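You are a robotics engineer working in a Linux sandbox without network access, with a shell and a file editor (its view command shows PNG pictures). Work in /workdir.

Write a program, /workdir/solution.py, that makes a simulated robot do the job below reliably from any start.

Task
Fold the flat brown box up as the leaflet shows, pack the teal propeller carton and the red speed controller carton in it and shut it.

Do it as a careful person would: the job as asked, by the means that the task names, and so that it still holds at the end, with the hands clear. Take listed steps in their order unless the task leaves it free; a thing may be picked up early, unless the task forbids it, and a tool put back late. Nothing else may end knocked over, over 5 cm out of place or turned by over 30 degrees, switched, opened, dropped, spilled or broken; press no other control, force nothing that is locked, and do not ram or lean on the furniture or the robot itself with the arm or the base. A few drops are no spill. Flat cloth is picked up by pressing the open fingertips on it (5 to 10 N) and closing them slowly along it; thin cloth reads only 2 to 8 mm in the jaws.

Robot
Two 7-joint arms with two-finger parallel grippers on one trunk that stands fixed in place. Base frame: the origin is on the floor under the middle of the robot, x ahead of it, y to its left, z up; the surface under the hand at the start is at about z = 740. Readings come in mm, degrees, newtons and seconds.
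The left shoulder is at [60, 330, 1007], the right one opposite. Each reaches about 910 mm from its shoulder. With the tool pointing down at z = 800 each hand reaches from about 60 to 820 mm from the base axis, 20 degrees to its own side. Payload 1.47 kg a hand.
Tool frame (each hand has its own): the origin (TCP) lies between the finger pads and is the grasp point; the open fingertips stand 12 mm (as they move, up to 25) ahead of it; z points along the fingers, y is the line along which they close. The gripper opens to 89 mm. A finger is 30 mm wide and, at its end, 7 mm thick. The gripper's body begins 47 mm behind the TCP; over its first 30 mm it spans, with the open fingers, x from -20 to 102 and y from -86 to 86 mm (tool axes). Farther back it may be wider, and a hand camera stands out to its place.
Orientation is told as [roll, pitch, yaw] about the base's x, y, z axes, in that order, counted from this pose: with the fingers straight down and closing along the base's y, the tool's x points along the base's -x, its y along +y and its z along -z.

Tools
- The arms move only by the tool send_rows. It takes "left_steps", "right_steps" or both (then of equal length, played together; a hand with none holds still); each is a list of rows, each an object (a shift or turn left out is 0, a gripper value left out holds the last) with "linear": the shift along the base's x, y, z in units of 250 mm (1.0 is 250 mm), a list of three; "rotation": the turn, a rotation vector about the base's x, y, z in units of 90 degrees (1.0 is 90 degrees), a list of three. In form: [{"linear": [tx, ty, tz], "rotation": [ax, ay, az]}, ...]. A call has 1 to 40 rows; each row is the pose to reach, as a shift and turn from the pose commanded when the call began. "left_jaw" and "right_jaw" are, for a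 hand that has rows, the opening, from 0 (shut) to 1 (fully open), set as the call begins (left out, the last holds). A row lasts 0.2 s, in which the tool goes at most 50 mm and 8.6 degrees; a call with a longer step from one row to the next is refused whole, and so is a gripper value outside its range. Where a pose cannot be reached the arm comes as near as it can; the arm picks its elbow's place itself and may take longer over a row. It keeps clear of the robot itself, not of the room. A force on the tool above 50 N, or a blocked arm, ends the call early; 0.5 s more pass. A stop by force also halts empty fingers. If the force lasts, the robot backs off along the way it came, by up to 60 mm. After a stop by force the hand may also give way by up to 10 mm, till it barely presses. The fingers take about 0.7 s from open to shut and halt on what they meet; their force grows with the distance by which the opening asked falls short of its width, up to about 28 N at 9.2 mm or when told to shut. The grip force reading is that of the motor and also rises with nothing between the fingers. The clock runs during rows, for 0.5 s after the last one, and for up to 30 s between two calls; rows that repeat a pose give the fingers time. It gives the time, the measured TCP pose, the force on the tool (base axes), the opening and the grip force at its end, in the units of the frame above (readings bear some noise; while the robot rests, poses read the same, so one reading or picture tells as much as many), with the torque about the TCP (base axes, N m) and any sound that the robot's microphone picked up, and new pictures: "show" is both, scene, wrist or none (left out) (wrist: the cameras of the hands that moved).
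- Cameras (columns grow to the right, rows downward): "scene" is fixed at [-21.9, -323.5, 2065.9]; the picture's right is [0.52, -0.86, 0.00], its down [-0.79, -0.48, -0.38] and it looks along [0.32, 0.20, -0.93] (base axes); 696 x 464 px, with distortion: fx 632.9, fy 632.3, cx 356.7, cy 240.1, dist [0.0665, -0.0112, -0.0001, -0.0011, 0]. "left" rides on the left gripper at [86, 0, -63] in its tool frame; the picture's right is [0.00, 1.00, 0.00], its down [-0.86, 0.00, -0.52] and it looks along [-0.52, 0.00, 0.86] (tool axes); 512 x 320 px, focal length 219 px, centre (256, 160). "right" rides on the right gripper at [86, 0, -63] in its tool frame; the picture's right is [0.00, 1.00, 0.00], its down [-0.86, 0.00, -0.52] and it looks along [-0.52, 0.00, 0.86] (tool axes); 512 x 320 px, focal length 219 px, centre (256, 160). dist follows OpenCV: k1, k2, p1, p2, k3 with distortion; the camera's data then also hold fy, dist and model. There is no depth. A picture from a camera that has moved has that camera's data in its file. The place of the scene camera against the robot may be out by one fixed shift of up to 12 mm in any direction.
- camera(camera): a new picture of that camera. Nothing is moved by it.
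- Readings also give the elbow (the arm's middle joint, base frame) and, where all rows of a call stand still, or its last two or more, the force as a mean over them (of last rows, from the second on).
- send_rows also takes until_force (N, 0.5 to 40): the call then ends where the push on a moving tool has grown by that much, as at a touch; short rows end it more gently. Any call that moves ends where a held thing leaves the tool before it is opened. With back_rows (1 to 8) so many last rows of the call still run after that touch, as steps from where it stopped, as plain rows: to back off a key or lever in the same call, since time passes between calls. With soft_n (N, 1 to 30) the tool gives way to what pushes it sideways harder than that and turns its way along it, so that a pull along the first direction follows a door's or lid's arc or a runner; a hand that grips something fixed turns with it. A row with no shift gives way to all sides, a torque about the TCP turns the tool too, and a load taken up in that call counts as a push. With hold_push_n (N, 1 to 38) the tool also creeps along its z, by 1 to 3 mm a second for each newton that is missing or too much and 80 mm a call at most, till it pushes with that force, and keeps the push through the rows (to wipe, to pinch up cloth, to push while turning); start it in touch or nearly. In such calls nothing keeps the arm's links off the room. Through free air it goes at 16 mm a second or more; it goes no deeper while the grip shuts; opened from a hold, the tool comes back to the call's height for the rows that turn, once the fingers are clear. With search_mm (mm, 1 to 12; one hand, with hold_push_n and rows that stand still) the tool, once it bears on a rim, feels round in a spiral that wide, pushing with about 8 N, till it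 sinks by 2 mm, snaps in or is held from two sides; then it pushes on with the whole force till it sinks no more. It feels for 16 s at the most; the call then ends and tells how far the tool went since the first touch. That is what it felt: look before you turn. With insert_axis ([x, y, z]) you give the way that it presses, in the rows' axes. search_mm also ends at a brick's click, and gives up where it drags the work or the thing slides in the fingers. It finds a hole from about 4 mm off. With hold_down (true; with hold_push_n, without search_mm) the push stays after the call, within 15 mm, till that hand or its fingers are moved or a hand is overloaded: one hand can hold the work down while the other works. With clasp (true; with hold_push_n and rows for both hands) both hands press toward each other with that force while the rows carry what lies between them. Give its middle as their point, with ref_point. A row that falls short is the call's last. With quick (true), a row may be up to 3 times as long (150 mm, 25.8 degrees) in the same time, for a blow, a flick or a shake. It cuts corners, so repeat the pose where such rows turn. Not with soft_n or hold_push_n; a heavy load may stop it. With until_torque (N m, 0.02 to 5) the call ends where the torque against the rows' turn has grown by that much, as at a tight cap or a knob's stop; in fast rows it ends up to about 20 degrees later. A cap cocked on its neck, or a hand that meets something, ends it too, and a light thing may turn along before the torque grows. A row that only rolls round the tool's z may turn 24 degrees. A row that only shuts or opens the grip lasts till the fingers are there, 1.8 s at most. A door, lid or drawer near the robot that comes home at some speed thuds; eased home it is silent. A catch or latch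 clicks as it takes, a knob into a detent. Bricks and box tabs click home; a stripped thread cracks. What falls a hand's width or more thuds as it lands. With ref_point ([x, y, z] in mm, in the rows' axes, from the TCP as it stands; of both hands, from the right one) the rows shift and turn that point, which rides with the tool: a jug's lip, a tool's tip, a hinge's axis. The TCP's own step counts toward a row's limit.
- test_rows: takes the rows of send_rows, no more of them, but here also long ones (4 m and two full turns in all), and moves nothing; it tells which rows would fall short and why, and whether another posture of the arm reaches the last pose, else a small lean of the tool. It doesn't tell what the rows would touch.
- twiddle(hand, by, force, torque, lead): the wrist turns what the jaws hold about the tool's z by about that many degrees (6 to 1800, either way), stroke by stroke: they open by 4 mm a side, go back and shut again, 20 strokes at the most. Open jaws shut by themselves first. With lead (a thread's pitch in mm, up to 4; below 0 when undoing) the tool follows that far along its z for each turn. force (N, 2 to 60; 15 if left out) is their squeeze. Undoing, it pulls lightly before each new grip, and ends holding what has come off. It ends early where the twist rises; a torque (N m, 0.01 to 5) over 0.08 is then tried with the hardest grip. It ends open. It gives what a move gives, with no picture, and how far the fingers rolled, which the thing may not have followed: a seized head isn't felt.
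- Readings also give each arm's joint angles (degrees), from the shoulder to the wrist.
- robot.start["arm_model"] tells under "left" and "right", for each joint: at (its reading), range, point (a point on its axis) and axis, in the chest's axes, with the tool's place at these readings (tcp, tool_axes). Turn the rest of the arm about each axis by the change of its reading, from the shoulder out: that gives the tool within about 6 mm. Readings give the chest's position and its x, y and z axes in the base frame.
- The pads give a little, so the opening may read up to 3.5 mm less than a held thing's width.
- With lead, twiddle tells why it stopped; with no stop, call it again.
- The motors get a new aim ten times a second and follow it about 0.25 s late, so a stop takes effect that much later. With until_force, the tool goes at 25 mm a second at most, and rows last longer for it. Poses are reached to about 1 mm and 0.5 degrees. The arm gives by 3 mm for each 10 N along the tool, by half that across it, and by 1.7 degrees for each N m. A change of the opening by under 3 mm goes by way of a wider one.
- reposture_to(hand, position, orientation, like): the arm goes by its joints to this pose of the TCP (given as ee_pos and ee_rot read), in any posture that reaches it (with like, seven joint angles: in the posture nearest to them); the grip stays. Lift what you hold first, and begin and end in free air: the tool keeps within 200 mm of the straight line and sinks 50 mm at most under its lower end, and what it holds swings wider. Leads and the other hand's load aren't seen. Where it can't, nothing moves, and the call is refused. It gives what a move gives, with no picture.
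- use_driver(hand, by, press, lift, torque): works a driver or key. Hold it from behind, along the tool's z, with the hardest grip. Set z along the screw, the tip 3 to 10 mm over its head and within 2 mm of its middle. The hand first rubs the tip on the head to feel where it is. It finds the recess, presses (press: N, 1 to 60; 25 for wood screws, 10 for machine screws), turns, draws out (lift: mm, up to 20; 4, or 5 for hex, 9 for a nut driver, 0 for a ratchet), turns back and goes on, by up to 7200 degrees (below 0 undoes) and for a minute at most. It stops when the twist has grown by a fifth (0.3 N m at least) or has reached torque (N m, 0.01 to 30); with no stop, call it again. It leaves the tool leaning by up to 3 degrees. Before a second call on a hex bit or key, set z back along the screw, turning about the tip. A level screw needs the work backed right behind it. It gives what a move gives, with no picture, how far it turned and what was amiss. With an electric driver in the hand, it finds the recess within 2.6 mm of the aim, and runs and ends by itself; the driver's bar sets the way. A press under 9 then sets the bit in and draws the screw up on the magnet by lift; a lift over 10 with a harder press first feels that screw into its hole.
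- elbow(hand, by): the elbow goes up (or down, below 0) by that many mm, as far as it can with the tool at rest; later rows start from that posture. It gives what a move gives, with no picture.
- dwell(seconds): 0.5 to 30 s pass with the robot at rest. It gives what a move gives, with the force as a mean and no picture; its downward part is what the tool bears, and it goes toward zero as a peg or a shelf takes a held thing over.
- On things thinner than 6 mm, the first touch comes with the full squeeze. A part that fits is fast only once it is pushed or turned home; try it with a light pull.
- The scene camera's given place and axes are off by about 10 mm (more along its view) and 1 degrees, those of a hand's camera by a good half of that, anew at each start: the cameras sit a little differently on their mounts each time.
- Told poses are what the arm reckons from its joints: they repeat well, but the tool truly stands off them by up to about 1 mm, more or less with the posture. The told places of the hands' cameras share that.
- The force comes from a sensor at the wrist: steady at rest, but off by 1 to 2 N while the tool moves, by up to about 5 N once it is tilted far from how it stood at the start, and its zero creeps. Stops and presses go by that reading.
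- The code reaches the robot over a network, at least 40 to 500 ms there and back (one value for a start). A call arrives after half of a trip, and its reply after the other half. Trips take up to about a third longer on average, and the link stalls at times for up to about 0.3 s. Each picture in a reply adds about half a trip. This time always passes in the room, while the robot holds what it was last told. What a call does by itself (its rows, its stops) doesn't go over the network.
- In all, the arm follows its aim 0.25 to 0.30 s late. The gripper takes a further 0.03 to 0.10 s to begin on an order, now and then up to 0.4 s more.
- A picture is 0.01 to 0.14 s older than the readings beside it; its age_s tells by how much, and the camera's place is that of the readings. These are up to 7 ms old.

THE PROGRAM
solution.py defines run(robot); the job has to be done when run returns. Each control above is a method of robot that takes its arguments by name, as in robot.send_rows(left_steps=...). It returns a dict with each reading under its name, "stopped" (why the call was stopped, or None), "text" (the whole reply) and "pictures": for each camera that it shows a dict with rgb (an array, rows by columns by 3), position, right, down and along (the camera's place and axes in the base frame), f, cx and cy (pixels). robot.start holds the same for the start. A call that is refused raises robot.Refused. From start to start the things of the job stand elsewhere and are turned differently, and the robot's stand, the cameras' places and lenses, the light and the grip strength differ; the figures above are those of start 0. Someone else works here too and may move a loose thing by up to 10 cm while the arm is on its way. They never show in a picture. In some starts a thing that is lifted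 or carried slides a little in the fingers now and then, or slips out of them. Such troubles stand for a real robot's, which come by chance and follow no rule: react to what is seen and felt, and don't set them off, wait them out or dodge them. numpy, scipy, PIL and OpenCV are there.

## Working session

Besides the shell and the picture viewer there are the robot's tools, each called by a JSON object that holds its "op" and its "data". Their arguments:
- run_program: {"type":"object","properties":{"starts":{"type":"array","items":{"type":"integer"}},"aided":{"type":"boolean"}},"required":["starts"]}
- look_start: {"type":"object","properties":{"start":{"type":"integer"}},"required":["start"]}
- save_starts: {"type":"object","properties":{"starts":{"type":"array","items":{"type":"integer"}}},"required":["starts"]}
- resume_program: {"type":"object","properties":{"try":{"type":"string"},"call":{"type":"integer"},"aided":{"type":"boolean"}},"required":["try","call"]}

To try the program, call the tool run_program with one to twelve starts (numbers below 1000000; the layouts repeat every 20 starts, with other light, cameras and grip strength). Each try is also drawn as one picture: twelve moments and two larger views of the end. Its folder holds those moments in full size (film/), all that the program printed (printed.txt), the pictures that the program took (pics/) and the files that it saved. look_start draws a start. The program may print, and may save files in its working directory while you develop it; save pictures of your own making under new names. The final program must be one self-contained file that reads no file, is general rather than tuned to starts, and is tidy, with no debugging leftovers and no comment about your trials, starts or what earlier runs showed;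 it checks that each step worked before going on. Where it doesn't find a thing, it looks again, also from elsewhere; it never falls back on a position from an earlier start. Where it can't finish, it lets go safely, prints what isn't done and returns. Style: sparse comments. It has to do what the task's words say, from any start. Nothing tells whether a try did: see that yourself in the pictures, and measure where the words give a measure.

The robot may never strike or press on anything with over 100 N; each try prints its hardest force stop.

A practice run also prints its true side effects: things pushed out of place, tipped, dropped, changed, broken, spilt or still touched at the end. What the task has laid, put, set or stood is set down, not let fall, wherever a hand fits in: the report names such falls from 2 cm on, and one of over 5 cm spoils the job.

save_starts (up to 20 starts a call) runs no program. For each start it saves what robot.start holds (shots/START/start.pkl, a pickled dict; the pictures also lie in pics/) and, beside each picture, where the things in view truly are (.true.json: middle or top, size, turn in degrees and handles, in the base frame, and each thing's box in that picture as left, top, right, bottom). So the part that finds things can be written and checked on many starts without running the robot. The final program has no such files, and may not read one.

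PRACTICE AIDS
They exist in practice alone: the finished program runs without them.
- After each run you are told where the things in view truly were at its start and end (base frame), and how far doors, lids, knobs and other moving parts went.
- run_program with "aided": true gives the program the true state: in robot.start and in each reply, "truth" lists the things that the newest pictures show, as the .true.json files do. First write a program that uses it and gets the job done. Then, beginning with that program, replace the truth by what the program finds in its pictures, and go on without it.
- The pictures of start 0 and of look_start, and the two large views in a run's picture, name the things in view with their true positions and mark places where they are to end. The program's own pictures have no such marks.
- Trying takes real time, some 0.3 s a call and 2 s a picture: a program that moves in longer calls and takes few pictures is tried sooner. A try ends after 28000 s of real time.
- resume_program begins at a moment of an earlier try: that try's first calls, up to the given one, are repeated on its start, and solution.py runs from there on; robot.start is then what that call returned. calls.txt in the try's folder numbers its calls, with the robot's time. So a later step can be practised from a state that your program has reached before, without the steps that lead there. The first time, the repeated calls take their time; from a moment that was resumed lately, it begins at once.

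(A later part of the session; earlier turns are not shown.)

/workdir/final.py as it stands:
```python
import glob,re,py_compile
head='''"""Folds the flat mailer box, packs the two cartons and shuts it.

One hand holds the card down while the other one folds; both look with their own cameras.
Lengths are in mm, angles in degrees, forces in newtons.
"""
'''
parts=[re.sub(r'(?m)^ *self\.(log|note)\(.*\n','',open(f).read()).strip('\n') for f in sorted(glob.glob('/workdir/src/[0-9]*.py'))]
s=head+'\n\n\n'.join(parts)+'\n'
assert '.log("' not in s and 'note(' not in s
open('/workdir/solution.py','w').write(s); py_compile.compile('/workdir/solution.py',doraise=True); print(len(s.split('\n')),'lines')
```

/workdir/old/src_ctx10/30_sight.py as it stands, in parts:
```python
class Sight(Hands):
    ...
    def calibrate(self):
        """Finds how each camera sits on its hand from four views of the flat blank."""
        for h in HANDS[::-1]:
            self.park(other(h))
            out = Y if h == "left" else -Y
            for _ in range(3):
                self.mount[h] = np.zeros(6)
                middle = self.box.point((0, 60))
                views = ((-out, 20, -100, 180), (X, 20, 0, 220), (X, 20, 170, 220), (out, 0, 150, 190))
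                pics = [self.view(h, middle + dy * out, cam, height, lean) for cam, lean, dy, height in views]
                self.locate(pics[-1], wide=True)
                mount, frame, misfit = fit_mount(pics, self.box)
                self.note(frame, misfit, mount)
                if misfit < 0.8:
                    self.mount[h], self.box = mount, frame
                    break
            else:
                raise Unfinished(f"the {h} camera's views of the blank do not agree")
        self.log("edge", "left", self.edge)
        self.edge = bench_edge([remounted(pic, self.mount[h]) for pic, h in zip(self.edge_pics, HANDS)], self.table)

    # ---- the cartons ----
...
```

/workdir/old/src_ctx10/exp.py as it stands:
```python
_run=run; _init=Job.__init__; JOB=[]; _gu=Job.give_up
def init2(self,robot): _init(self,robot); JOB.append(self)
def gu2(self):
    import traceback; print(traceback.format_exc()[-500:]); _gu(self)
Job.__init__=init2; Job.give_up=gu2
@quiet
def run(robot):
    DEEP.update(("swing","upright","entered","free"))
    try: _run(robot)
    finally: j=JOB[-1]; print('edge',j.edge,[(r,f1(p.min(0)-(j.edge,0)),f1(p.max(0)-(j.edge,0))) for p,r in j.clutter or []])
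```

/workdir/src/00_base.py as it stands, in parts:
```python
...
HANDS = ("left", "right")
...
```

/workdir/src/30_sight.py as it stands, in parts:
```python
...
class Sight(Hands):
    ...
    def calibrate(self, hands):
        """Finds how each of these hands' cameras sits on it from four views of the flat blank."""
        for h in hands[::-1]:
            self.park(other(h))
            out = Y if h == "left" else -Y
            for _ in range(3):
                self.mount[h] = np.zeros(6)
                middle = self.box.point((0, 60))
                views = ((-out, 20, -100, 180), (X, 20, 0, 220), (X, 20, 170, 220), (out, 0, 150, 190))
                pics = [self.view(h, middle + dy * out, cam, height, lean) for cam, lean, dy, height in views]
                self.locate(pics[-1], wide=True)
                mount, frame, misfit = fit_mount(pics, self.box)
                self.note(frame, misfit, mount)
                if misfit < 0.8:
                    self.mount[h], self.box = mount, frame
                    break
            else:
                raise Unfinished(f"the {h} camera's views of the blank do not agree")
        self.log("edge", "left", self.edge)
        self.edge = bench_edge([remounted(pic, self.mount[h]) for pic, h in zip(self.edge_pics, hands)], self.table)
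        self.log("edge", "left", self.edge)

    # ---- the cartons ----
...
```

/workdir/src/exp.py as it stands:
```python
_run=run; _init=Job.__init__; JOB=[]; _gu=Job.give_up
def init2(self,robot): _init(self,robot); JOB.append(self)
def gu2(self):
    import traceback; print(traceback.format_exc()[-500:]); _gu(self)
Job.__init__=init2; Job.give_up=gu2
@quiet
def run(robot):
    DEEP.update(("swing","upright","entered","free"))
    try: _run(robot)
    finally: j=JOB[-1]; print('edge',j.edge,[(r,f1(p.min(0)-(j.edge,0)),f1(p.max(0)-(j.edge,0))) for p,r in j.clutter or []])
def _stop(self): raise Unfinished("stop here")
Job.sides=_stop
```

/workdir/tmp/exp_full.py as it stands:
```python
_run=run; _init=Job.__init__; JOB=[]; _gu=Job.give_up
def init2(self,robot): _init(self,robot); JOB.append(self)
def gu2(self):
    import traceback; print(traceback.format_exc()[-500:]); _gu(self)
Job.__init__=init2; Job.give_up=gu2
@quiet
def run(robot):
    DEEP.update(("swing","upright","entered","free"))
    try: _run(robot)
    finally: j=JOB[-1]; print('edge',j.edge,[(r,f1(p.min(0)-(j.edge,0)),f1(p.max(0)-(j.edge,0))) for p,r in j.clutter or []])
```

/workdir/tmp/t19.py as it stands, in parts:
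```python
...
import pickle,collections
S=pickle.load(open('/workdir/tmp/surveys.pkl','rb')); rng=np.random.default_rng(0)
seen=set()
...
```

{"op": "run_program", "data": {"starts": [125,26,30,27,23,20], "aided": true}}

```text
start 125: the program ran to its end; ended at 203 s after 146 calls; force stops 0; side effects: none; picture: runs/083_start125/film.png
truly, at the start (base frame, mm): flat brown box middle [624.0, 290.0, 741.0], turned -179.0 degrees; teal propeller carton middle [616.0, -267.0, 750.0], turned -167.0 degrees; flat brown box inside top [624.0, 289.0, 743.0], turned -179.0 degrees; red speed controller carton middle [628.0, -143.0, 750.0], turned -115.0 degrees; flat brown box right side middle [513.0, 288.0, 741.0], turned to 0.0 degrees (shut 90.0, open 0.0); flat brown box right back ear middle [515.0, 187.0, 741.0], turned to 0.0 degrees (shut 90.0, open 0.0); flat brown box right front ear middle [511.0, 390.0, 741.0], turned to -0.0 degrees (shut 90.0, open 0.0); flat brown box back wall middle [626.0, 189.0, 741.0], turned to -0.0 degrees (shut 90.0, open 0.0); flat brown box right lid wing middle [528.0, 88.0, 741.0], turned to 0.0 degrees (shut 90.0, open 0.0); flat brown box front wall middle [622.0, 392.0, 741.0], turned to -0.0 degrees (shut 90.0, open 0.0); flat brown box wall top middle [621.0, 419.0, 741.0], turned to -0.0 degrees (shut 90.0, open 0.0); flat brown box inner wall middle [620.0, 447.0, 741.0], turned to 0.0 degrees (shut 90.0, open 0.0); flat brown box lid flap middle [630.0, 2.0, 741.0], turned to 0.0 degrees (shut 90.0, open 0.0); flat brown box lid middle [628.0, 93.0, 741.0], turned to 0.0 degrees (shut 90.0, open 0.0); flat brown box left side middle [735.0, 293.0, 741.0], turned to 0.0 degrees (shut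 90.0, open 0.0); flat brown box left back ear middle [737.0, 192.0, 741.0], turned to 0.0 degrees (shut 90.0, open 0.0)
truly, at the end (base frame, mm): flat brown box middle [514.0, 144.0, 742.0], turned -180.0 degrees; teal propeller carton middle [616.0, -267.0, 750.0], turned -167.0 degrees; flat brown box inside top [514.0, 143.0, 743.0], turned -180.0 degrees; red speed controller carton middle [505.0, -343.0, 750.0], turned -115.0 degrees; flat brown box wall top middle [514.0, 274.0, 742.0], turned to 0.0 degrees (shut 90.0, open 0.0); flat brown box inner wall middle [514.0, 301.0, 742.0], turned to -0.0 degrees (shut 90.0, open 0.0); flat brown box front wall middle [514.0, 246.0, 742.0], turned to 0.0 degrees (shut 90.0, open 0.0); flat brown box back wall middle [514.0, 43.0, 742.0], turned to -0.0 degrees (shut 90.0, open 0.0); flat brown box right front ear middle [403.0, 247.0, 742.0], turned to 0.1 degrees (shut 90.0, open 0.0); flat brown box right side middle [403.0, 144.0, 742.0], turned to 0.1 degrees (shut 90.0, open 0.0); flat brown box left front ear middle [625.0, 247.0, 742.0], turned to 0.0 degrees (shut 90.0, open 0.0); flat brown box left side middle [626.0, 144.0, 742.0], turned to 0.1 degrees (shut 90.0, open 0.0); flat brown box right back ear middle [403.0, 44.0, 742.0], turned to 0.1 degrees (shut 90.0, open 0.0); flat brown box left back ear middle [625.0, 44.0, 742.0], turned to 0.1 degrees (shut 90.0, open 0.0); flat brown box lid middle [514.0, -53.0, 742.0], turned to -0.0 degrees (shut 90.0, open 0.0); flat brown box right lid wing middle [414.0, -56.0, 742.0], turned to 0.0 degrees (shut 90.0, open 0.0)
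truly, parts that move: flat brown box right side turns from 90 (shut) to 0 (open) degrees: 0 at the start, 0 to 0.1 on the way, 0.1 at the end; flat brown box right back ear turns from 90 (shut) to 0 (open) degrees: 0 at the start, 0 to 0.1 on the way, 0.1 at the end; flat brown box right front ear turns from 90 (shut) to 0 (open) degrees: -0 at the start, -0 to 0.1 on the way, 0.1 at the end; flat brown box back wall turns from 90 (shut) to 0 (open) degrees: -0 at the start, -0 to 0.1 on the way, -0 at the end; flat brown box right lid wing turns from 90 (shut) to 0 (open) degrees: 0 at the start, 0 to 0 on the way, 0 at the end; flat brown box front wall turns from 90 (shut) to 0 (open) degrees: -0 at the start, -0 to -0 on the way, 0 at the end; flat brown box wall top turns from 90 (shut) to 0 (open) degrees: -0 at the start, -0 to -0 on the way, 0 at the end; flat brown box inner wall turns from 90 (shut) to 0 (open) degrees: 0 at the start, 0 to 0 on the way, -0 at the end

start 26: the program ran to its end; ended at 264 s after 151 calls; force stops 0; side effects: none; picture: runs/083_start26/film.png
truly, at the start (base frame, mm): flat brown box middle [604.0, 266.0, 742.0], turned -6.0 degrees; teal propeller carton middle [478.0, -115.0, 750.0], turned -86.0 degrees; flat brown box inside top [604.0, 267.0, 743.0], turned -6.0 degrees; red speed controller carton middle [740.0, -172.0, 750.0], turned 77.0 degrees; flat brown box left front ear middle [482.0, 175.0, 742.0], turned to -0.0 degrees (shut 90.0, open 0.0); flat brown box left side middle [493.0, 277.0, 742.0], turned to 0.0 degrees (shut 90.0, open 0.0); flat brown box front wall middle [593.0, 165.0, 742.0], turned to -0.0 degrees (shut 90.0, open 0.0); flat brown box wall top middle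 [590.0, 137.0, 742.0], turned to 0.0 degrees (shut 90.0, open 0.0); flat brown box inner wall middle [587.0, 110.0, 742.0], turned to 0.0 degrees (shut 90.0, open 0.0); flat brown box left back ear middle [504.0, 377.0, 741.0], turned to 0.0 degrees (shut 90.0, open 0.0); flat brown box back wall middle [615.0, 366.0, 742.0], turned to 0.1 degrees (shut 90.0, open 0.0); flat brown box right front ear middle [703.0, 152.0, 742.0], turned to -0.0 degrees (shut 90.0, open 0.0); flat brown box left lid wing middle [525.0, 475.0, 742.0], turned to -0.0 degrees (shut 90.0, open 0.0)
truly, at the end (base frame, mm): flat brown box middle [462.0, 93.0, 741.0], turned 0.0 degrees; flat brown box inside top [462.0, 95.0, 743.0], turned 0.0 degrees; red speed controller carton middle [740.0, -172.0, 750.0], turned 77.0 degrees; flat brown box lid middle [462.0, 291.0, 742.0], turned to 0.0 degrees (shut 90.0, open 0.0); flat brown box front wall middle [463.0, -8.0, 742.0], turned to 0.0 degrees (shut 90.0, open 0.0); flat brown box back wall middle [462.0, 195.0, 741.0], turned to -0.0 degrees (shut 90.0, open 0.0); flat brown box wall top middle [463.0, -36.0, 742.0], turned to 0.0 degrees (shut 90.0, open 0.0); flat brown box right lid wing middle [562.0, 294.0, 742.0], turned to -0.0 degrees (shut 90.0, open 0.0); flat brown box left lid wing middle [361.0, 293.0, 742.0], turned to 0.0 degrees (shut 90.0, open 0.0); flat brown box lid flap middle [461.0, 382.0, 742.0], turned to -0.1 degrees (shut 90.0, open 0.0); flat brown box right side middle [573.0, 94.0, 742.0], turned to 0.0 degrees (shut 90.0, open 0.0); flat brown box left side middle [351.0, 93.0, 742.0], turned to 0.0 degrees (shut 90.0, open 0.0); flat brown box inner wall middle [463.0, -63.0, 742.0], turned to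 0.0 degrees (shut 90.0, open 0.0); flat brown box right front ear middle [574.0, -9.0, 742.0], turned to 0.0 degrees (shut 90.0, open 0.0); flat brown box left front ear middle [352.0, -10.0, 742.0], turned to 0.0 degrees (shut 90.0, open 0.0); flat brown box right back ear middle [573.0, 194.0, 742.0], turned to 0.0 degrees (shut 90.0, open 0.0)
truly, parts that move: flat brown box left front ear turns from 90 (shut) to 0 (open) degrees: -0 at the start, -0 to -0 on the way, 0 at the end; flat brown box left side turns from 90 (shut) to 0 (open) degrees: 0 at the start, 0 to 0 on the way, 0 at the end; flat brown box front wall turns from 90 (shut) to 0 (open) degrees: -0 at the start, -0 to -0 on the way, 0 at the end; flat brown box wall top turns from 90 (shut) to 0 (open) degrees: 0 at the start, 0 to 0 on the way, 0 at the end; flat brown box inner wall turns from 90 (shut) to 0 (open) degrees: 0 at the start, 0 to 0 on the way, 0 at the end; flat brown box left back ear turns from 90 (shut) to 0 (open) degrees: 0 at the start, 0 to 0 on the way, 0 at the end; flat brown box back wall turns from 90 (shut) to 0 (open) degrees: 0.1 at the start, 0 to 0.1 on the way, -0 at the end; flat brown box right front ear turns from 90 (shut) to 0 (open) degrees: -0 at the start, -0 to -0 on the way, 0 at the end

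start 30: the program ran to its end; ended at 271 s after 172 calls; force stops 0; side effects: none; picture: runs/083_start30/film.png
truly, at the start (base frame, mm): flat brown box middle [530.0, 288.0, 742.0], turned -13.0 degrees; teal propeller carton middle [407.0, -48.0, 750.0], turned -139.0 degrees; flat brown box inside top [530.0, 290.0, 743.0], turned -13.0 degrees; red speed controller carton middle [522.0, -82.0, 750.0], turned 107.0 degrees; flat brown box left side middle [422.0, 313.0, 742.0], turned to 0.0 degrees (shut 90.0, open 0.0); flat brown box left back ear middle [445.0, 411.0, 741.0], turned to 0.0 degrees (shut 90.0, open 0.0); flat brown box left front ear middle [399.0, 213.0, 742.0], turned to -0.0 degrees (shut 90.0, open 0.0); flat brown box inner wall middle [495.0, 136.0, 742.0], turned to 0.0 degrees (shut 90.0, open 0.0); flat brown box back wall middle [553.0, 387.0, 742.0], turned to 0.1 degrees (shut 90.0, open 0.0); flat brown box wall top middle [501.0, 162.0, 742.0], turned to 0.0 degrees (shut 90.0, open 0.0); flat brown box front wall middle [507.0, 190.0, 742.0], turned to -0.0 degrees (shut 90.0, open 0.0); flat brown box left lid wing middle [477.0, 506.0, 742.0], turned to -0.0 degrees (shut 90.0, open 0.0); flat brown box lid middle [574.0, 481.0, 742.0], turned to 0.2 degrees (shut 90.0, open 0.0); flat brown box right front ear middle [615.0, 164.0, 742.0], turned to -0.0 degrees (shut 90.0, open 0.0); flat brown box right side middle [638.0, 263.0, 742.0], turned to 0.0 degrees (shut 90.0, open 0.0); flat brown box right back ear middle [661.0, 362.0, 741.0], turned to 0.0 degrees (shut 90.0, open 0.0)
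truly, at the end (base frame, mm): flat brown box middle [488.0, 93.0, 742.0], turned 0.0 degrees; teal propeller carton middle [407.0, -189.0, 750.0], turned -140.0 degrees; flat brown box inside top [488.0, 95.0, 743.0], turned 0.0 degrees; red speed controller carton middle [524.0, -177.0, 750.0], turned 105.0 degrees; flat brown box lid middle [487.0, 290.0, 742.0], turned to 0.0 degrees (shut 90.0, open 0.0); flat brown box front wall middle [488.0, -8.0, 742.0], turned to 0.0 degrees (shut 90.0, open 0.0); flat brown box back wall middle [487.0, 194.0, 741.0], turned to -0.0 degrees (shut 90.0, open 0.0); flat brown box wall top middle [488.0, -36.0, 742.0], turned to 0.0 degrees (shut 90.0, open 0.0); flat brown box left lid wing middle [387.0, 293.0, 742.0], turned to 0.0 degrees (shut 90.0, open 0.0); flat brown box right lid wing middle [588.0, 294.0, 742.0], turned to 0.0 degrees (shut 90.0, open 0.0); flat brown box lid flap middle [487.0, 382.0, 742.0], turned to -0.1 degrees (shut 90.0, open 0.0); flat brown box right side middle [599.0, 93.0, 742.0], turned to 0.0 degrees (shut 90.0, open 0.0); flat brown box left side middle [377.0, 93.0, 742.0], turned to 0.0 degrees (shut 90.0, open 0.0); flat brown box inner wall middle [488.0, -64.0, 742.0], turned to 0.0 degrees (shut 90.0, open 0.0); flat brown box right front ear middle [599.0, -9.0, 742.0], turned to 0.0 degrees (shut 90.0, open 0.0); flat brown box left front ear middle [377.0, -10.0, 742.0], turned to 0.0 degrees (shut 90.0, open 0.0)
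truly, parts that move: flat brown box left side turns from 90 (shut) to 0 (open) degrees: 0 at the start, 0 to 0 on the way, 0 at the end; flat brown box left back ear turns from 90 (shut) to 0 (open) degrees: 0 at the start, 0 to 0 on the way, 0 at the end; flat brown box left front ear turns from 90 (shut) to 0 (open) degrees: -0 at the start, -0 to -0 on the way, 0 at the end; flat brown box inner wall turns from 90 (shut) to 0 (open) degrees: 0 at the start, 0 to 0 on the way, 0 at the end; flat brown box back wall turns from 90 (shut) to 0 (open) degrees: 0.1 at the start, 0 to 0.1 on the way, -0 at the end; flat brown box wall top turns from 90 (shut) to 0 (open) degrees: 0 at the start, 0 to 0 on the way, 0 at the end; flat brown box front wall turns from 90 (shut) to 0 (open) degrees: -0 at the start, -0 to -0 on the way, 0 at the end; flat brown box left lid wing turns from 90 (shut) to 0 (open) degrees: -0 at the start, -0 to -0 on the way, 0 at the end

start 27: the program ran to its end; ended at 347 s after 218 calls; force stops 0; side effects: none; picture: runs/083_start27/film.png
truly, at the start (base frame, mm): flat brown box middle [454.0, 142.0, 741.0], turned -152.0 degrees; teal propeller carton middle [604.0, -225.0, 750.0], turned -118.0 degrees; flat brown box inside top [455.0, 141.0, 743.0], turned -152.0 degrees; red speed controller carton middle [378.0, -196.0, 750.0], turned 174.0 degrees; flat brown box front wall middle [407.0, 231.0, 741.0], turned to -0.0 degrees (shut 90.0, open 0.0); flat brown box right side middle [356.0, 90.0, 741.0], turned to 0.0 degrees (shut 90.0, open 0.0); flat brown box back wall middle [502.0, 53.0, 741.0], turned to -0.0 degrees (shut 90.0, open 0.0); flat brown box lid flap middle [591.0, -112.0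, 741.0], turned to 0.0 degrees (shut 90.0, open 0.0); flat brown box left side middle [552.0, 195.0, 741.0], turned to 0.0 degrees (shut 90.0, open 0.0); flat brown box wall top middle [393.0, 256.0, 741.0], turned to -0.0 degrees (shut 90.0, open 0.0); flat brown box right front ear middle [308.0, 180.0, 741.0], turned to -0.0 degrees (shut 90.0, open 0.0); flat brown box right back ear middle [404.0, 1.0, 741.0], turned to 0.0 degrees (shut 90.0, open 0.0); flat brown box inner wall middle [380.0, 280.0, 741.0], turned to 0.0 degrees (shut 90.0, open 0.0); flat brown box left front ear middle [504.0, 285.0, 741.0], turned to -0.0 degrees (shut 90.0, open 0.0); flat brown box left back ear middle [600.0, 106.0, 741.0], turned to 0.0 degrees (shut 90.0, open 0.0); flat brown box right lid wing middle [460.0, -82.0, 741.0], turned to 0.0 degrees (shut 90.0, open 0.0)
truly, at the end (base frame, mm): flat brown box middle [485.0, 173.0, 741.0], turned 180.0 degrees; teal propeller carton middle [614.0, -241.0, 750.0], turned -119.0 degrees; flat brown box inside top [485.0, 171.0, 743.0], turned 180.0 degrees; flat brown box wall top middle [485.0, 302.0, 742.0], turned to -0.0 degrees (shut 90.0, open 0.0); flat brown box inner wall middle [485.0, 330.0, 742.0], turned to -0.0 degrees (shut 90.0, open 0.0); flat brown box front wall middle [485.0, 274.0, 742.0], turned to 0.0 degrees (shut 90.0, open 0.0); flat brown box back wall middle [484.0, 72.0, 741.0], turned to -0.0 degrees (shut 90.0, open 0.0); flat brown box left front ear middle [596.0, 275.0, 742.0], turned to 0.1 degrees (shut 90.0, open 0.0); flat brown box right front ear middle [374.0, 276.0, 742.0], turned to 0.0 degrees (shut 90.0, open 0.0); flat brown box left side middle [596.0, 173.0, 742.0], turned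 to 0.1 degrees (shut 90.0, open 0.0); flat brown box right side middle [373.0, 173.0, 742.0], turned to 0.1 degrees (shut 90.0, open 0.0); flat brown box left back ear middle [595.0, 72.0, 742.0], turned to 0.1 degrees (shut 90.0, open 0.0); flat brown box right back ear middle [373.0, 73.0, 742.0], turned to 0.1 degrees (shut 90.0, open 0.0); flat brown box lid middle [484.0, -24.0, 742.0], turned to 0.0 degrees (shut 90.0, open 0.0); flat brown box left lid wing middle [585.0, -28.0, 742.0], turned to 0.0 degrees (shut 90.0, open 0.0); flat brown box right lid wing middle [383.0, -27.0, 742.0], turned to 0.0 degrees (shut 90.0, open 0.0)
truly, parts that move: flat brown box front wall turns from 90 (shut) to 0 (open) degrees: -0 at the start, -0 to -0 on the way, 0 at the end; flat brown box right side turns from 90 (shut) to 0 (open) degrees: 0 at the start, -0.2 to 0.1 on the way, 0.1 at the end; flat brown box back wall turns from 90 (shut) to 0 (open) degrees: -0 at the start, -0.1 to 0.1 on the way, -0 at the end; flat brown box lid flap turns from 90 (shut) to 0 (open) degrees: 0 at the start, -0.1 to 0 on the way, -0.1 at the end; flat brown box left side turns from 90 (shut) to 0 (open) degrees: 0 at the start, 0 to 0.1 on the way, 0.1 at the end; flat brown box wall top turns from 90 (shut) to 0 (open) degrees: -0 at the start, -0 to -0 on the way, -0 at the end; flat brown box right front ear turns from 90 (shut) to 0 (open) degrees: -0 at the start, -0 to -0 on the way, 0 at the end; flat brown box right back ear turns from 90 (shut) to 0 (open) degrees: 0 at the start, 0 to 0.1 on the way, 0.1 at the end

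start 23: the program ran to its end; ended at 305 s after 189 calls; force stops 0; side effects: none; picture: runs/083_start23/film.png
truly, at the start (base frame, mm): flat brown box middle [540.0, 258.0, 741.0], turned 156.0 degrees; teal propeller carton middle [591.0, -155.0, 750.0], turned 140.0 degrees; flat brown box inside top [540.0, 256.0, 743.0], turned 156.0 degrees; red speed controller carton middle [476.0, -171.0, 750.0], turned 8.0 degrees; flat brown box lid flap middle [423.0, -6.0, 741.0], turned to 0.0 degrees (shut 90.0, open 0.0); flat brown box right back ear middle [398.0, 211.0, 741.0], turned to 0.0 degrees (shut 90.0, open 0.0); flat brown box back wall middle [499.0, 165.0, 741.0], turned to -0.0 degrees (shut 90.0, open 0.0); flat brown box right side middle [439.0, 303.0, 741.0], turned to 0.0 degrees (shut 90.0, open 0.0); flat brown box right lid wing middle [367.0, 116.0, 741.0], turned to 0.0 degrees (shut 90.0, open 0.0); flat brown box lid middle [460.0, 77.0, 741.0], turned to 0.0 degrees (shut 90.0, open 0.0); flat brown box left lid wing middle [551.0, 34.0, 741.0], turned to 0.0 degrees (shut 90.0, open 0.0); flat brown box right front ear middle [481.0, 396.0, 741.0], turned to -0.0 degrees (shut 90.0, open 0.0); flat brown box left back ear middle [601.0, 120.0, 741.0], turned to 0.0 degrees (shut 90.0, open 0.0); flat brown box front wall middle [582.0, 350.0, 741.0], turned to -0.0 degrees (shut 90.0, open 0.0); flat brown box left side middle [642.0, 212.0, 741.0], turned to 0.0 degrees (shut 90.0, open 0.0); flat brown box wall top middle [593.0, 376.0, 741.0], turned to -0.0 degrees (shut 90.0, open 0.0)
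truly, at the end (base frame, mm): flat brown box middle [462.0, 157.0, 742.0], turned -179.0 degrees; teal propeller carton middle [650.0, -209.0, 750.0], turned 140.0 degrees; flat brown box inside top [462.0, 156.0, 743.0], turned -179.0 degrees; red speed controller carton middle [479.0, -239.0, 750.0], turned 8.0 degrees; flat brown box wall top middle [460.0, 287.0, 742.0], turned to 0.0 degrees (shut 90.0, open 0.0); flat brown box inner wall middle [459.0, 314.0, 742.0], turned to -0.0 degrees (shut 90.0, open 0.0); flat brown box front wall middle [460.0, 259.0, 742.0], turned to 0.0 degrees (shut 90.0, open 0.0); flat brown box back wall middle [463.0, 56.0, 742.0], turned to 0.0 degrees (shut 90.0, open 0.0); flat brown box left front ear middle [571.0, 262.0, 742.0], turned to 0.1 degrees (shut 90.0, open 0.0); flat brown box right front ear middle [349.0, 258.0, 742.0], turned to 0.0 degrees (shut 90.0, open 0.0); flat brown box right side middle [350.0, 156.0, 742.0], turned to 0.1 degrees (shut 90.0, open 0.0); flat brown box left side middle [573.0, 159.0, 742.0], turned to 0.1 degrees (shut 90.0, open 0.0); flat brown box right back ear middle [352.0, 55.0, 742.0], turned to 0.1 degrees (shut 90.0, open 0.0); flat brown box left back ear middle [574.0, 58.0, 742.0], turned to 0.1 degrees (shut 90.0, open 0.0); flat brown box lid middle [465.0, -40.0, 742.0], turned to -0.0 degrees (shut 90.0, open 0.0); flat brown box right lid wing middle [364.0, -44.0, 742.0], turned to 0.0 degrees (shut 90.0, open 0.0)
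truly, parts that move: flat brown box lid flap turns from 90 (shut) to 0 (open) degrees: 0 at the start, 0 to 0 on the way, 0 at the end; flat brown box right back ear turns from 90 (shut) to 0 (open) degrees: 0 at the start, 0 to 0.1 on the way, 0.1 at the end; flat brown box back wall turns from 90 (shut) to 0 (open) degrees: -0 at the start, -0 to 0.1 on the way, 0 at the end; flat brown box right side turns from 90 (shut) to 0 (open) degrees: 0 at the start, 0 to 0.1 on the way, 0.1 at the end; flat brown box right lid wing turns from 90 (shut) to 0 (open) degrees: 0 at the start, 0 to 0 on the way, 0 at the end; flat brown box lid turns from 90 (shut) to 0 (open) degrees: 0 at the start, -0.1 to 0 on the way, -0 at the end; flat brown box left lid wing turns from 90 (shut) to 0 (open) degrees: 0 at the start, 0 to 0 on the way, 0 at the end; flat brown box right front ear turns from 90 (shut) to 0 (open) degrees: -0 at the start, -0 to -0 on the way, 0 at the end

start 20: the program ran to its end; ended at 251 s after 152 calls; force stops 0; side effects: none; picture: runs/083_start20/film.png
truly, at the start (base frame, mm): flat brown box middle [351.0, 137.0, 741.0], turned 180.0 degrees; teal propeller carton middle [636.0, -337.0, 750.0], turned -108.0 degrees; flat brown box inside top [351.0, 136.0, 743.0], turned 180.0 degrees; red speed controller carton middle [369.0, -232.0, 750.0], turned 106.0 degrees; flat brown box back wall middle [350.0, 36.0, 741.0], turned to -0.0 degrees (shut 90.0, open 0.0); flat brown box left side middle [462.0, 136.0, 741.0], turned to 0.0 degrees (shut 90.0, open 0.0); flat brown box left back ear middle [461.0, 36.0, 741.0], turned to 0.0 degrees (shut 90.0, open 0.0); flat brown box lid flap middle [348.0, -151.0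, 741.0], turned to 0.0 degrees (shut 90.0, open 0.0); flat brown box front wall middle [352.0, 239.0, 741.0], turned to -0.0 degrees (shut 90.0, open 0.0); flat brown box right side middle [240.0, 138.0, 741.0], turned to -0.0 degrees (shut 90.0, open 0.0); flat brown box right back ear middle [239.0, 38.0, 741.0], turned to 0.0 degrees (shut 90.0, open 0.0); flat brown box left front ear middle [463.0, 239.0, 741.0], turned to -0.0 degrees (shut 90.0, open 0.0); flat brown box wall top middle [352.0, 266.0, 741.0], turned to -0.0 degrees (shut 90.0, open 0.0); flat brown box left lid wing middle [450.0, -64.0, 741.0], turned to 0.0 degrees (shut 90.0, open 0.0); flat brown box lid middle [349.0, -60.0, 741.0], turned to 0.0 degrees (shut 90.0, open 0.0); flat brown box inner wall middle [352.0, 294.0, 741.0], turned to 0.0 degrees (shut 90.0, open 0.0)
truly, at the end (base frame, mm): flat brown box middle [385.0, 162.0, 741.0], turned 180.0 degrees; teal propeller carton middle [636.0, -337.0, 750.0], turned -108.0 degrees; flat brown box inside top [385.0, 160.0, 743.0], turned 180.0 degrees; flat brown box wall top middle [385.0, 291.0, 741.0], turned to 0.0 degrees (shut 90.0, open 0.0); flat brown box inner wall middle [385.0, 318.0, 742.0], turned to 0.0 degrees (shut 90.0, open 0.0); flat brown box front wall middle [385.0, 263.0, 741.0], turned to -0.0 degrees (shut 90.0, open 0.0); flat brown box back wall middle [385.0, 60.0, 741.0], turned to 0.0 degrees (shut 90.0, open 0.0); flat brown box left front ear middle [496.0, 264.0, 742.0], turned to 0.1 degrees (shut 90.0, open 0.0); flat brown box right side middle [274.0, 162.0, 742.0], turned to 0.1 degrees (shut 90.0, open 0.0); flat brown box right front ear middle [274.0, 264.0, 742.0], turned to 0.1 degrees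 (shut 90.0, open 0.0); flat brown box left side middle [496.0, 162.0, 742.0], turned to 0.1 degrees (shut 90.0, open 0.0); flat brown box right back ear middle [274.0, 61.0, 742.0], turned to 0.1 degrees (shut 90.0, open 0.0); flat brown box left back ear middle [496.0, 61.0, 742.0], turned to 0.1 degrees (shut 90.0, open 0.0); flat brown box lid middle [385.0, -36.0, 742.0], turned to 0.0 degrees (shut 90.0, open 0.0); flat brown box right lid wing middle [284.0, -39.0, 742.0], turned to 0.0 degrees (shut 90.0, open 0.0); flat brown box left lid wing middle [486.0, -39.0, 742.0], turned to 0.0 degrees (shut 90.0, open 0.0)
truly, parts that move: flat brown box back wall turns from 90 (shut) to 0 (open) degrees: -0 at the start, -0 to 0.1 on the way, 0 at the end; flat brown box left side turns from 90 (shut) to 0 (open) degrees: 0 at the start, 0 to 0.1 on the way, 0.1 at the end; flat brown box left back ear turns from 90 (shut) to 0 (open) degrees: 0 at the start, 0 to 0.1 on the way, 0.1 at the end; flat brown box lid flap turns from 90 (shut) to 0 (open) degrees: 0 at the start, 0 to 0 on the way, -0 at the end; flat brown box front wall turns from 90 (shut) to 0 (open) degrees: -0 at the start, -0 to -0 on the way, -0 at the end; flat brown box right side turns from 90 (shut) to 0 (open) degrees: -0 at the start, -0 to 0.1 on the way, 0.1 at the end; flat brown box right back ear turns from 90 (shut) to 0 (open) degrees: 0 at the start, 0 to 0.1 on the way, 0.1 at the end; flat brown box left front ear turns from 90 (shut) to 0 (open) degrees: -0 at the start, -0 to 0.1 on the way, 0.1 at the end
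```

```bash
cd /workdir; for d in $(ls -d runs/* | tail -6); do echo == $d; grep -E 'edge|square|place|fly|Stopped|  !|see .*\[[-0-9. ]{22,}\] err' $d/log.txt | sed -E 's/  \[[-0-9. ]+\] F .*//' | cut -c1-120; done
```

```text
== runs/083_start125
   see 7 l flat [623.4 290.4 1.3] 0.3 [1.5 3.7 5.0 -1.1 0.5 0.1] err [-0.6 -0.4 0.1]
46s edge l 426.9
46s edge l 420.1
46s place r [512.06482395 146.42707306 740.        ]
84s square l -111.4 -144.0 1.4
100s square l 2.3 -140.2 1.3
118s square l -1.0 2.0 0.2
   see 17 r flat [512.9 145.4 -0.1] 0.4 [2.2 2.0 7.9 0.2 0.5 -0.2] err [-1.3 -1.4 -0.1]
   see 21 l flat [513.5 144.2 -0.0] 0.3 [2.1 3.9 4.9 -1.1 0.4 0.1] err [-0.4 -0.2 -0.0]
170s edge l 420.1
170s edge l 420.2
Stopped: stop here. Not done: raise the sides, turn the ears in, raise and lock the front wall, raise the back wall, fol
edge 420.1883041136705 [(58, '[396.7 -190.0]', '[516.7 345.0]')]
== runs/083_start20
   see 7 l flat [350.8 137.5 -0.6] 0.5 [-4.0 -2.8 0.4 0.4 -0.1 -0.0] err [0.1 -0.5 -0.1]
53s edge l 215.5
53s edge l 210.9
53s place r [385.        160.6625322 740.       ]
97s square l 34.1 22.9 -0.6
113s square l -0.7 24.7 -1.0
145s square l 0.0 -1.7 -0.1
   see 17 r flat [384.7 163.0 -0.0] 0.4 [-2.6 1.7 3.4 -0.2 -0.1 -0.5] err [-0.4 -1.0 -0.0]
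   see 21 l flat [384.9 162.3 -0.2] 0.4 [-3.5 -2.9 0.4 0.4 -0.1 -0.0] err [0.3 -0.3 -0.2]
210s edge l 210.9
210s edge l 214.6
Stopped: stop here. Not done: raise the sides, turn the ears in, raise and lock the front wall, raise the back wall, fol
edge 214.57863187537188 [(58, '[365.9 -230.0]', '[515.9 280.0]'), (25, '[290.9 360.0]', '[515.9 635.0]'), (25, '[330.9 4
== runs/083_start23
   see 7 l flat [540.0 257.2 -24.1] 0.4 [7.1 3.4 6.7 -0.7 -0.1 -0.3] err [-0.0 0.7 -0.1]
52s edge l 376.8
52s edge l 335.2
52s place r [500. 160. 740.]
122s square l -39.9 -97.1 -24.0
140s square l 17.3 -109.1 -10.9
158s square l -4.4 -107.5 -1.1
178s square l -2.0 1.7 -0.2
   see 21 r flat [503.6 159.0 -0.5] 0.3 [0.6 1.8 5.5 -0.7 -0.2 0.6] err [-0.4 -0.0 -0.2]
   see 25 l flat [502.1 158.4 -0.4] 0.3 [7.4 3.7 6.8 -0.6 -0.2 -0.2] err [-0.8 0.6 -0.1]
242s edge l 335.2
242s edge l 370.3
242s place r [462.3115537  158.42448111 740.        ]
250s square l -39.9 -0.1 -0.4
266s square l 1.9 1.5 0.7
Stopped: stop here. Not done: raise the sides, turn the ears in, raise and lock the front wall, raise the back wall, fol
edge 370.3115537038469 [(58, '[391.5 -80.0]', '[516.5 440.0]')]
== runs/083_start26
   see 7 l flat [604.9 264.9 -6.0] 0.4 [7.2 -0.6 4.7 -0.1 0.0 -0.2] err [0.4 -1.0 0.2]
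55s edge l 369.4
55s edge l 371.7
55s place r [463.69477617  95.         740.        ]
100s square l -141.4 -170.3 -5.9
121s square l -86.1 -151.9 23.7
141s square l 3.5 -141.4 3.0
163s square l -0.3 3.0 0.5
   see 18 r flat [461.4 91.8 0.1] 0.4 [-4.2 -3.0 11.8 -0.3 0.1 0.5] err [-1.3 -1.2 -0.1]
   see 22 l flat [463.3 91.9 0.2] 0.4 [7.7 0.3 4.0 0.0 -0.0 -0.1] err [0.4 -1.1 0.1]
226s edge l 371.7
226s edge l 370.4
Stopped: stop here. Not done: raise the sides, turn the ears in, raise and lock the front wall, raise the back wall, fol
edge 370.36271552596577 [(58, '[394.0 -35.0]', '[509.0 370.0]')]
== runs/083_start27
   see 7 l flat [454.8 142.8 28.2] 0.4 [1.0 -3.8 -4.5 -0.1 -0.3 -0.0] err [0.9 -0.3 -0.1]
51s edge l 317.3
51s edge l 298.4
51s place r [464.35000911 194.23582454 740.        ]
95s square l 9.3 51.2 28.1
128s square l 43.2 55.4 11.4
144s square l -3.1 58.4 1.5
174s square l -3.9 -1.1 -0.2
   see 18 r flat [467.5 194.1 -0.4] 0.4 [4.7 -6.5 -6.5 -0.3 -0.3 -0.1] err [-0.8 0.9 -0.2]
   see 22 l flat [468.1 195.4 -0.1] 0.3 [0.3 -3.3 -4.9 -0.1 -0.2 -0.1] err [0.5 -0.4 0.1]
234s edge l 298.4
234s edge l 319.3
234s place r [485.32220211 174.67779789 740.        ]
272s square l 17.3 -20.7 -0.1
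286s square l -0.4 -19.5 -0.5
305s square l -0.1 0.6 -0.0
Stopped: stop here. Not done: raise the sides, turn the ears in, raise and lock the front wall, raise the back wall, fol
edge 319.32220210550577 [(58, '[368.0 -155.0]', '[508.0 410.0]'), (25, '[293.0 465.0]', '[503.0 635.0]')]
== runs/083_start30
   see 7 l flat [529.5 287.4 -12.8] 0.4 [-1.8 -1.1 -7.4 -0.6 -0.2 -0.4] err [-0.8 -0.8 0.2]
49s edge l 325.1
49s edge l 318.6
49s place r [484.63548958  95.         740.        ]
119s square l -44.9 -192.4 -12.7
136s square l -12.0 -192.5 3.9
153s square l 1.1 -193.2 0.9
175s square l -2.8 2.4 0.5
   see 21 r flat [486.7 93.3 0.2] 0.3 [-1.8 7.9 11.9 -0.4 -0.1 -0.1] err [-1.0 0.3 0.0]
   see 25 l flat [487.5 92.2 0.2] 0.4 [-0.9 -0.2 -8.4 -0.4 -0.3 -0.4] err [-0.6 -0.8 0.1]
235s edge l 318.6
235s edge l 317.9
Stopped: stop here. Not done: raise the sides, turn the ears in, raise and lock the front wall, raise the back wall, fol
edge 317.9025909220134 [(58, '[392.2 -25.0]', '[517.2 460.0]')]
```

```bash
cd /workdir; python3 - <<'E'
import sys; sys.path.insert(0,'/workdir/tmp'); from ed import Ed
with Ed('30_sight.py') as e:
    e.rep('''zip(self.edge_pics, hands)], self.table)
        self.log("edge", "left", self.edge)
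''','''zip(self.edge_pics, HANDS)], self.table)
''')
E
cp tmp/exp_full.py src/exp.py; python3 final.py
```

```text
1523 lines
```

{"op": "run_program", "data": {"starts": [112,113,114,115,116,117,118,119,145,126]}}

```text
start 112: the program ran to its end; ended at 1004 s after 495 calls; force stops 0; side effects: none; picture: runs/084_start112/film.png
truly, at the start (base frame, mm): flat brown box middle [377.0, 202.0, 741.0], turned -167.0 degrees; teal propeller carton middle [399.0, -204.0, 750.0], turned -85.0 degrees; flat brown box inside top [377.0, 200.0, 743.0], turned -167.0 degrees; red speed controller carton middle [548.0, -177.0, 750.0], turned 171.0 degrees; flat brown box lid flap middle [440.0, -80.0, 741.0], turned to 0.0 degrees (shut 90.0, open 0.0); flat brown box left front ear middle [463.0, 326.0, 741.0], turned to -0.0 degrees (shut 90.0, open 0.0); flat brown box left side middle [485.0, 226.0, 741.0], turned to 0.0 degrees (shut 90.0, open 0.0); flat brown box lid middle [420.0, 9.0, 741.0], turned to 0.0 degrees (shut 90.0, open 0.0); flat brown box right lid wing middle [322.0, -16.0, 741.0], turned to 0.0 degrees (shut 90.0, open 0.0); flat brown box front wall middle [355.0, 301.0, 741.0], turned to -0.0 degrees (shut 90.0, open 0.0); flat brown box wall top middle [349.0, 328.0, 741.0], turned to -0.0 degrees (shut 90.0, open 0.0); flat brown box left lid wing middle [519.0, 28.0, 741.0], turned to 0.0 degrees (shut 90.0, open 0.0); flat brown box inner wall middle [343.0, 355.0, 741.0], turned to 0.0 degrees (shut 90.0, open 0.0); flat brown box left back ear middle [507.0, 128.0, 741.0], turned to 0.0 degrees (shut 90.0, open 0.0); flat brown box back wall middle [399.0, 103.0, 741.0], turned to -0.0 degrees (shut 90.0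, open 0.0); flat brown box right back ear middle [290.0, 79.0, 741.0], turned to 0.0 degrees (shut 90.0, open 0.0)
truly, at the end (base frame, mm): flat brown box middle [410.0, 215.0, 741.0], turned 180.0 degrees; flat brown box inside top [410.0, 213.0, 743.0], turned 180.0 degrees; flat brown box back wall middle [409.0, 137.0, 766.0], turned to 87.6 degrees (shut 90.0, open 0.0); flat brown box right back ear middle [350.0, 143.0, 766.0], turned to 91.6 degrees (shut 90.0, open 0.0); flat brown box left back ear middle [469.0, 142.0, 766.0], turned to 91.6 degrees (shut 90.0, open 0.0); flat brown box lid middle [410.0, 208.0, 791.0], turned to 91.8 degrees (shut 90.0, open 0.0); flat brown box wall top middle [410.0, 288.0, 791.0], turned to 77.8 degrees (shut 90.0, open 0.0); flat brown box front wall middle [410.0, 292.0, 766.0], turned to 89.6 degrees (shut 90.0, open 0.0); flat brown box right lid wing middle [329.0, 212.0, 773.0], turned to 94.7 degrees (shut 90.0, open 0.0); flat brown box left lid wing middle [490.0, 211.0, 773.0], turned to 94.5 degrees (shut 90.0, open 0.0); flat brown box left front ear middle [468.0, 288.0, 766.0], turned to 89.6 degrees (shut 90.0, open 0.0); flat brown box lid flap middle [410.0, 280.0, 772.0], turned to 87.9 degrees (shut 90.0, open 0.0); flat brown box inner wall middle [410.0, 285.0, 768.0], turned to 101.2 degrees (shut 90.0, open 0.0); flat brown box right side middle [323.0, 215.0, 766.0], turned to 89.1 degrees (shut 90.0, open 0.0); flat brown box left side middle [497.0, 214.0, 766.0], turned to 89.1 degrees (shut 90.0, open 0.0); flat brown box right front ear middle [353.0, 289.0, 766.0], turned to 89.6 degrees (shut 90.0, open 0.0)
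truly, parts that move: flat brown box lid flap turns from 90 (shut) to 0 (open) degrees: 0 at the start, -0.4 to 135 on the way, 87.9 at the end; flat brown box left front ear turns from 90 (shut) to 0 (open) degrees: -0 at the start, -74.5 to 172.1 on the way, 89.6 at the end; flat brown box left side turns from 90 (shut) to 0 (open) degrees: 0 at the start, 0 to 159.9 on the way, 89.1 at the end; flat brown box lid turns from 90 (shut) to 0 (open) degrees: 0 at the start, -1 to 91.8 on the way, 91.8 at the end; flat brown box right lid wing turns from 90 (shut) to 0 (open) degrees: 0 at the start, 0 to 170.9 on the way, 94.7 at the end; flat brown box front wall turns from 90 (shut) to 0 (open) degrees: -0 at the start, -0.2 to 91.1 on the way, 89.6 at the end; flat brown box wall top turns from 90 (shut) to 0 (open) degrees: -0 at the start, -0.1 to 80.4 on the way, 77.8 at the end; flat brown box left lid wing turns from 90 (shut) to 0 (open) degrees: 0 at the start, 0 to 171.8 on the way, 94.5 at the end
The box is folded, packed and shut.

start 113: the program ran to its end; ended at 1169 s after 692 calls; force stops 0; side effects: none; picture: runs/084_start113/film.png
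truly, at the start (base frame, mm): flat brown box middle [502.0, 211.0, 741.0], turned 170.0 degrees; teal propeller carton middle [611.0, -291.0, 750.0], turned -89.0 degrees; flat brown box inside top [502.0, 209.0, 743.0], turned 170.0 degrees; red speed controller carton middle [605.0, -165.0, 750.0], turned 109.0 degrees; flat brown box lid flap middle [452.0, -74.0, 741.0], turned to 0.0 degrees (shut 90.0, open 0.0); flat brown box back wall middle [484.0, 111.0, 741.0], turned to -0.0 degrees (shut 90.0, open 0.0); flat brown box right back ear middle [375.0, 130.0, 741.0], turned to 0.0 degrees (shut 90.0, open 0.0); flat brown box right side middle [392.0, 230.0, 741.0], turned to 0.0 degrees (shut 90.0, open 0.0); flat brown box lid middle [468.0, 16.0, 741.0], turned to 0.0 degrees (shut 90.0, open 0.0); flat brown box right lid wing middle [368.0, 30.0, 741.0], turned to 0.0 degrees (shut 90.0, open 0.0); flat brown box left back ear middle [594.0, 92.0, 741.0], turned to 0.0 degrees (shut 90.0, open 0.0); flat brown box left side middle [611.0, 191.0, 741.0], turned to 0.0 degrees (shut 90.0, open 0.0); flat brown box front wall middle [519.0, 310.0, 741.0], turned to -0.0 degrees (shut 90.0, open 0.0); flat brown box right front ear middle [410.0, 331.0, 741.0], turned to -0.0 degrees (shut 90.0, open 0.0); flat brown box left lid wing middle [567.0, -4.0, 741.0], turned to 0.0 degrees (shut 90.0, open 0.0); flat brown box wall top middle [524.0, 338.0, 741.0], turned to -0.0 degrees (shut 90.0, open 0.0)
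truly, at the end (base frame, mm): flat brown box middle [490.0, 177.0, 741.0], turned 180.0 degrees; flat brown box inside top [490.0, 175.0, 743.0], turned 180.0 degrees; flat brown box back wall middle [490.0, 99.0, 766.0], turned to 87.6 degrees (shut 90.0, open 0.0); flat brown box right back ear middle [431.0, 105.0, 766.0], turned to 91.3 degrees (shut 90.0, open 0.0); flat brown box left back ear middle [550.0, 104.0, 766.0], turned to 91.2 degrees (shut 90.0, open 0.0); flat brown box lid middle [490.0, 170.0, 791.0], turned to 91.8 degrees (shut 90.0, open 0.0); flat brown box right lid wing middle [410.0, 173.0, 773.0], turned to 94.0 degrees (shut 90.0, open 0.0); flat brown box left lid wing middle [571.0, 173.0, 773.0], turned to 93.7 degrees (shut 90.0, open 0.0); flat brown box right side middle [403.0, 177.0, 766.0], turned to 89.1 degrees (shut 90.0, open 0.0); flat brown box left side middle [577.0, 177.0, 766.0], turned to 89.1 degrees (shut 90.0, open 0.0); flat brown box wall top middle [490.0, 251.0, 791.0], turned to 77.8 degrees (shut 90.0, open 0.0); flat brown box right front ear middle [433.0, 251.0, 766.0], turned to 89.6 degrees (shut 90.0, open 0.0); flat brown box front wall middle [490.0, 254.0, 766.0], turned to 89.6 degrees (shut 90.0, open 0.0); flat brown box inner wall middle [490.0, 247.0, 768.0], turned to 101.2 degrees (shut 90.0, open 0.0); flat brown box lid flap middle [490.0, 242.0, 772.0], turned to 87.8 degrees (shut 90.0, open 0.0); flat brown box left front ear middle [548.0, 251.0, 766.0], turned to 89.6 degrees (shut 90.0, open 0.0)
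truly, parts that move: flat brown box lid flap turns from 90 (shut) to 0 (open) degrees: 0 at the start, -1.1 to 133.4 on the way, 87.8 at the end; flat brown box back wall turns from 90 (shut) to 0 (open) degrees: -0 at the start, -0 to 90.7 on the way, 87.6 at the end; flat brown box right back ear turns from 90 (shut) to 0 (open) degrees: 0 at the start, -45.6 to 172.1 on the way, 91.3 at the end; flat brown box right side turns from 90 (shut) to 0 (open) degrees: 0 at the start, 0 to 152.1 on the way, 89.1 at the end; flat brown box lid turns from 90 (shut) to 0 (open) degrees: 0 at the start, -1.1 to 91.8 on the way, 91.8 at the end; flat brown box right lid wing turns from 90 (shut) to 0 (open) degrees: 0 at the start, 0 to 172 on the way, 94 at the end; flat brown box left back ear turns from 90 (shut) to 0 (open) degrees: 0 at the start, -74.7 to 172.1 on the way, 91.2 at the end; flat brown box left side turns from 90 (shut) to 0 (open) degrees: 0 at the start, -0.1 to 160 on the way, 89.1 at the end
The box is folded, packed and shut.

start 114: the program ran to its end; ended at 910 s after 554 calls; force stops 1, the hardest at 50 N; side effects: none; picture: runs/084_start114/film.png
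truly, at the start (base frame, mm): flat brown box middle [394.0, 178.0, 741.0], turned 24.0 degrees; teal propeller carton middle [321.0, -86.0, 750.0], turned -62.0 degrees; flat brown box inside top [393.0, 180.0, 743.0], turned 24.0 degrees; red speed controller carton middle [534.0, -105.0, 750.0], turned -101.0 degrees; flat brown box right back ear middle [454.0, 315.0, 741.0], turned to 0.0 degrees (shut 90.0, open 0.0); flat brown box back wall middle [352.0, 270.0, 741.0], turned to -0.0 degrees (shut 90.0, open 0.0); flat brown box right lid wing middle [403.0, 402.0, 741.0], turned to 0.0 degrees (shut 90.0, open 0.0); flat brown box right side middle [495.0, 224.0, 741.0], turned to -0.0 degrees (shut 90.0, open 0.0); flat brown box lid middle [313.0, 358.0, 741.0], turned to -0.0 degrees (shut 90.0, open 0.0); flat brown box inner wall middle [459.0, 35.0, 741.0], turned to -0.0 degrees (shut 90.0, open 0.0); box leaflet middle [686.0, 23.0, 873.0], turned -93.0 degrees; flat brown box wall top middle [447.0, 60.0, 741.0], turned to -0.0 degrees (shut 90.0, open 0.0); flat brown box left back ear middle [251.0, 224.0, 741.0], turned to 0.0 degrees (shut 90.0, open 0.0); flat brown box lid flap middle [275.0, 441.0, 741.0], turned to 0.0 degrees (shut 90.0, open 0.0); flat brown box right front ear middle [537.0, 130.0, 741.0], turned to -0.0 degrees (shut 90.0, open 0.0); flat brown box left lid wing middle [220.0, 319.0, 741.0], turned to 0.0 degrees (shut 90.0, open 0.0)
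truly, at the end (base frame, mm): flat brown box middle [402.0, 94.0, 741.0], turned -2.0 degrees; flat brown box back wall middle [404.0, 172.0, 766.0], turned to 87.4 degrees (shut 90.0, open 0.0); flat brown box lid middle [402.0, 102.0, 791.0], turned to 91.9 degrees (shut 90.0, open 0.0); flat brown box left lid wing middle [320.0, 101.0, 773.0], turned to 89.9 degrees (shut 90.0, open 0.0); flat brown box right lid wing middle [483.0, 96.0, 773.0], turned to 92.6 degrees (shut 90.0, open 0.0); flat brown box left side middle [315.0, 97.0, 766.0], turned to 89.2 degrees (shut 90.0, open 0.0); flat brown box right side middle [489.0, 92.0, 766.0], turned to 89.2 degrees (shut 90.0, open 0.0); flat brown box wall top middle [400.0, 21.0, 791.0], turned to 78.1 degrees (shut 90.0, open 0.0); flat brown box lid flap middle [400.0, 29.0, 772.0], turned to 87.7 degrees (shut 90.0, open 0.0); flat brown box inner wall middle [400.0, 25.0, 768.0], turned to 100.9 degrees (shut 90.0, open 0.0); flat brown box front wall middle [400.0, 18.0, 766.0], turned to 89.6 degrees (shut 90.0, open 0.0); box leaflet middle [686.0, 23.0, 873.0], turned -93.0 degrees
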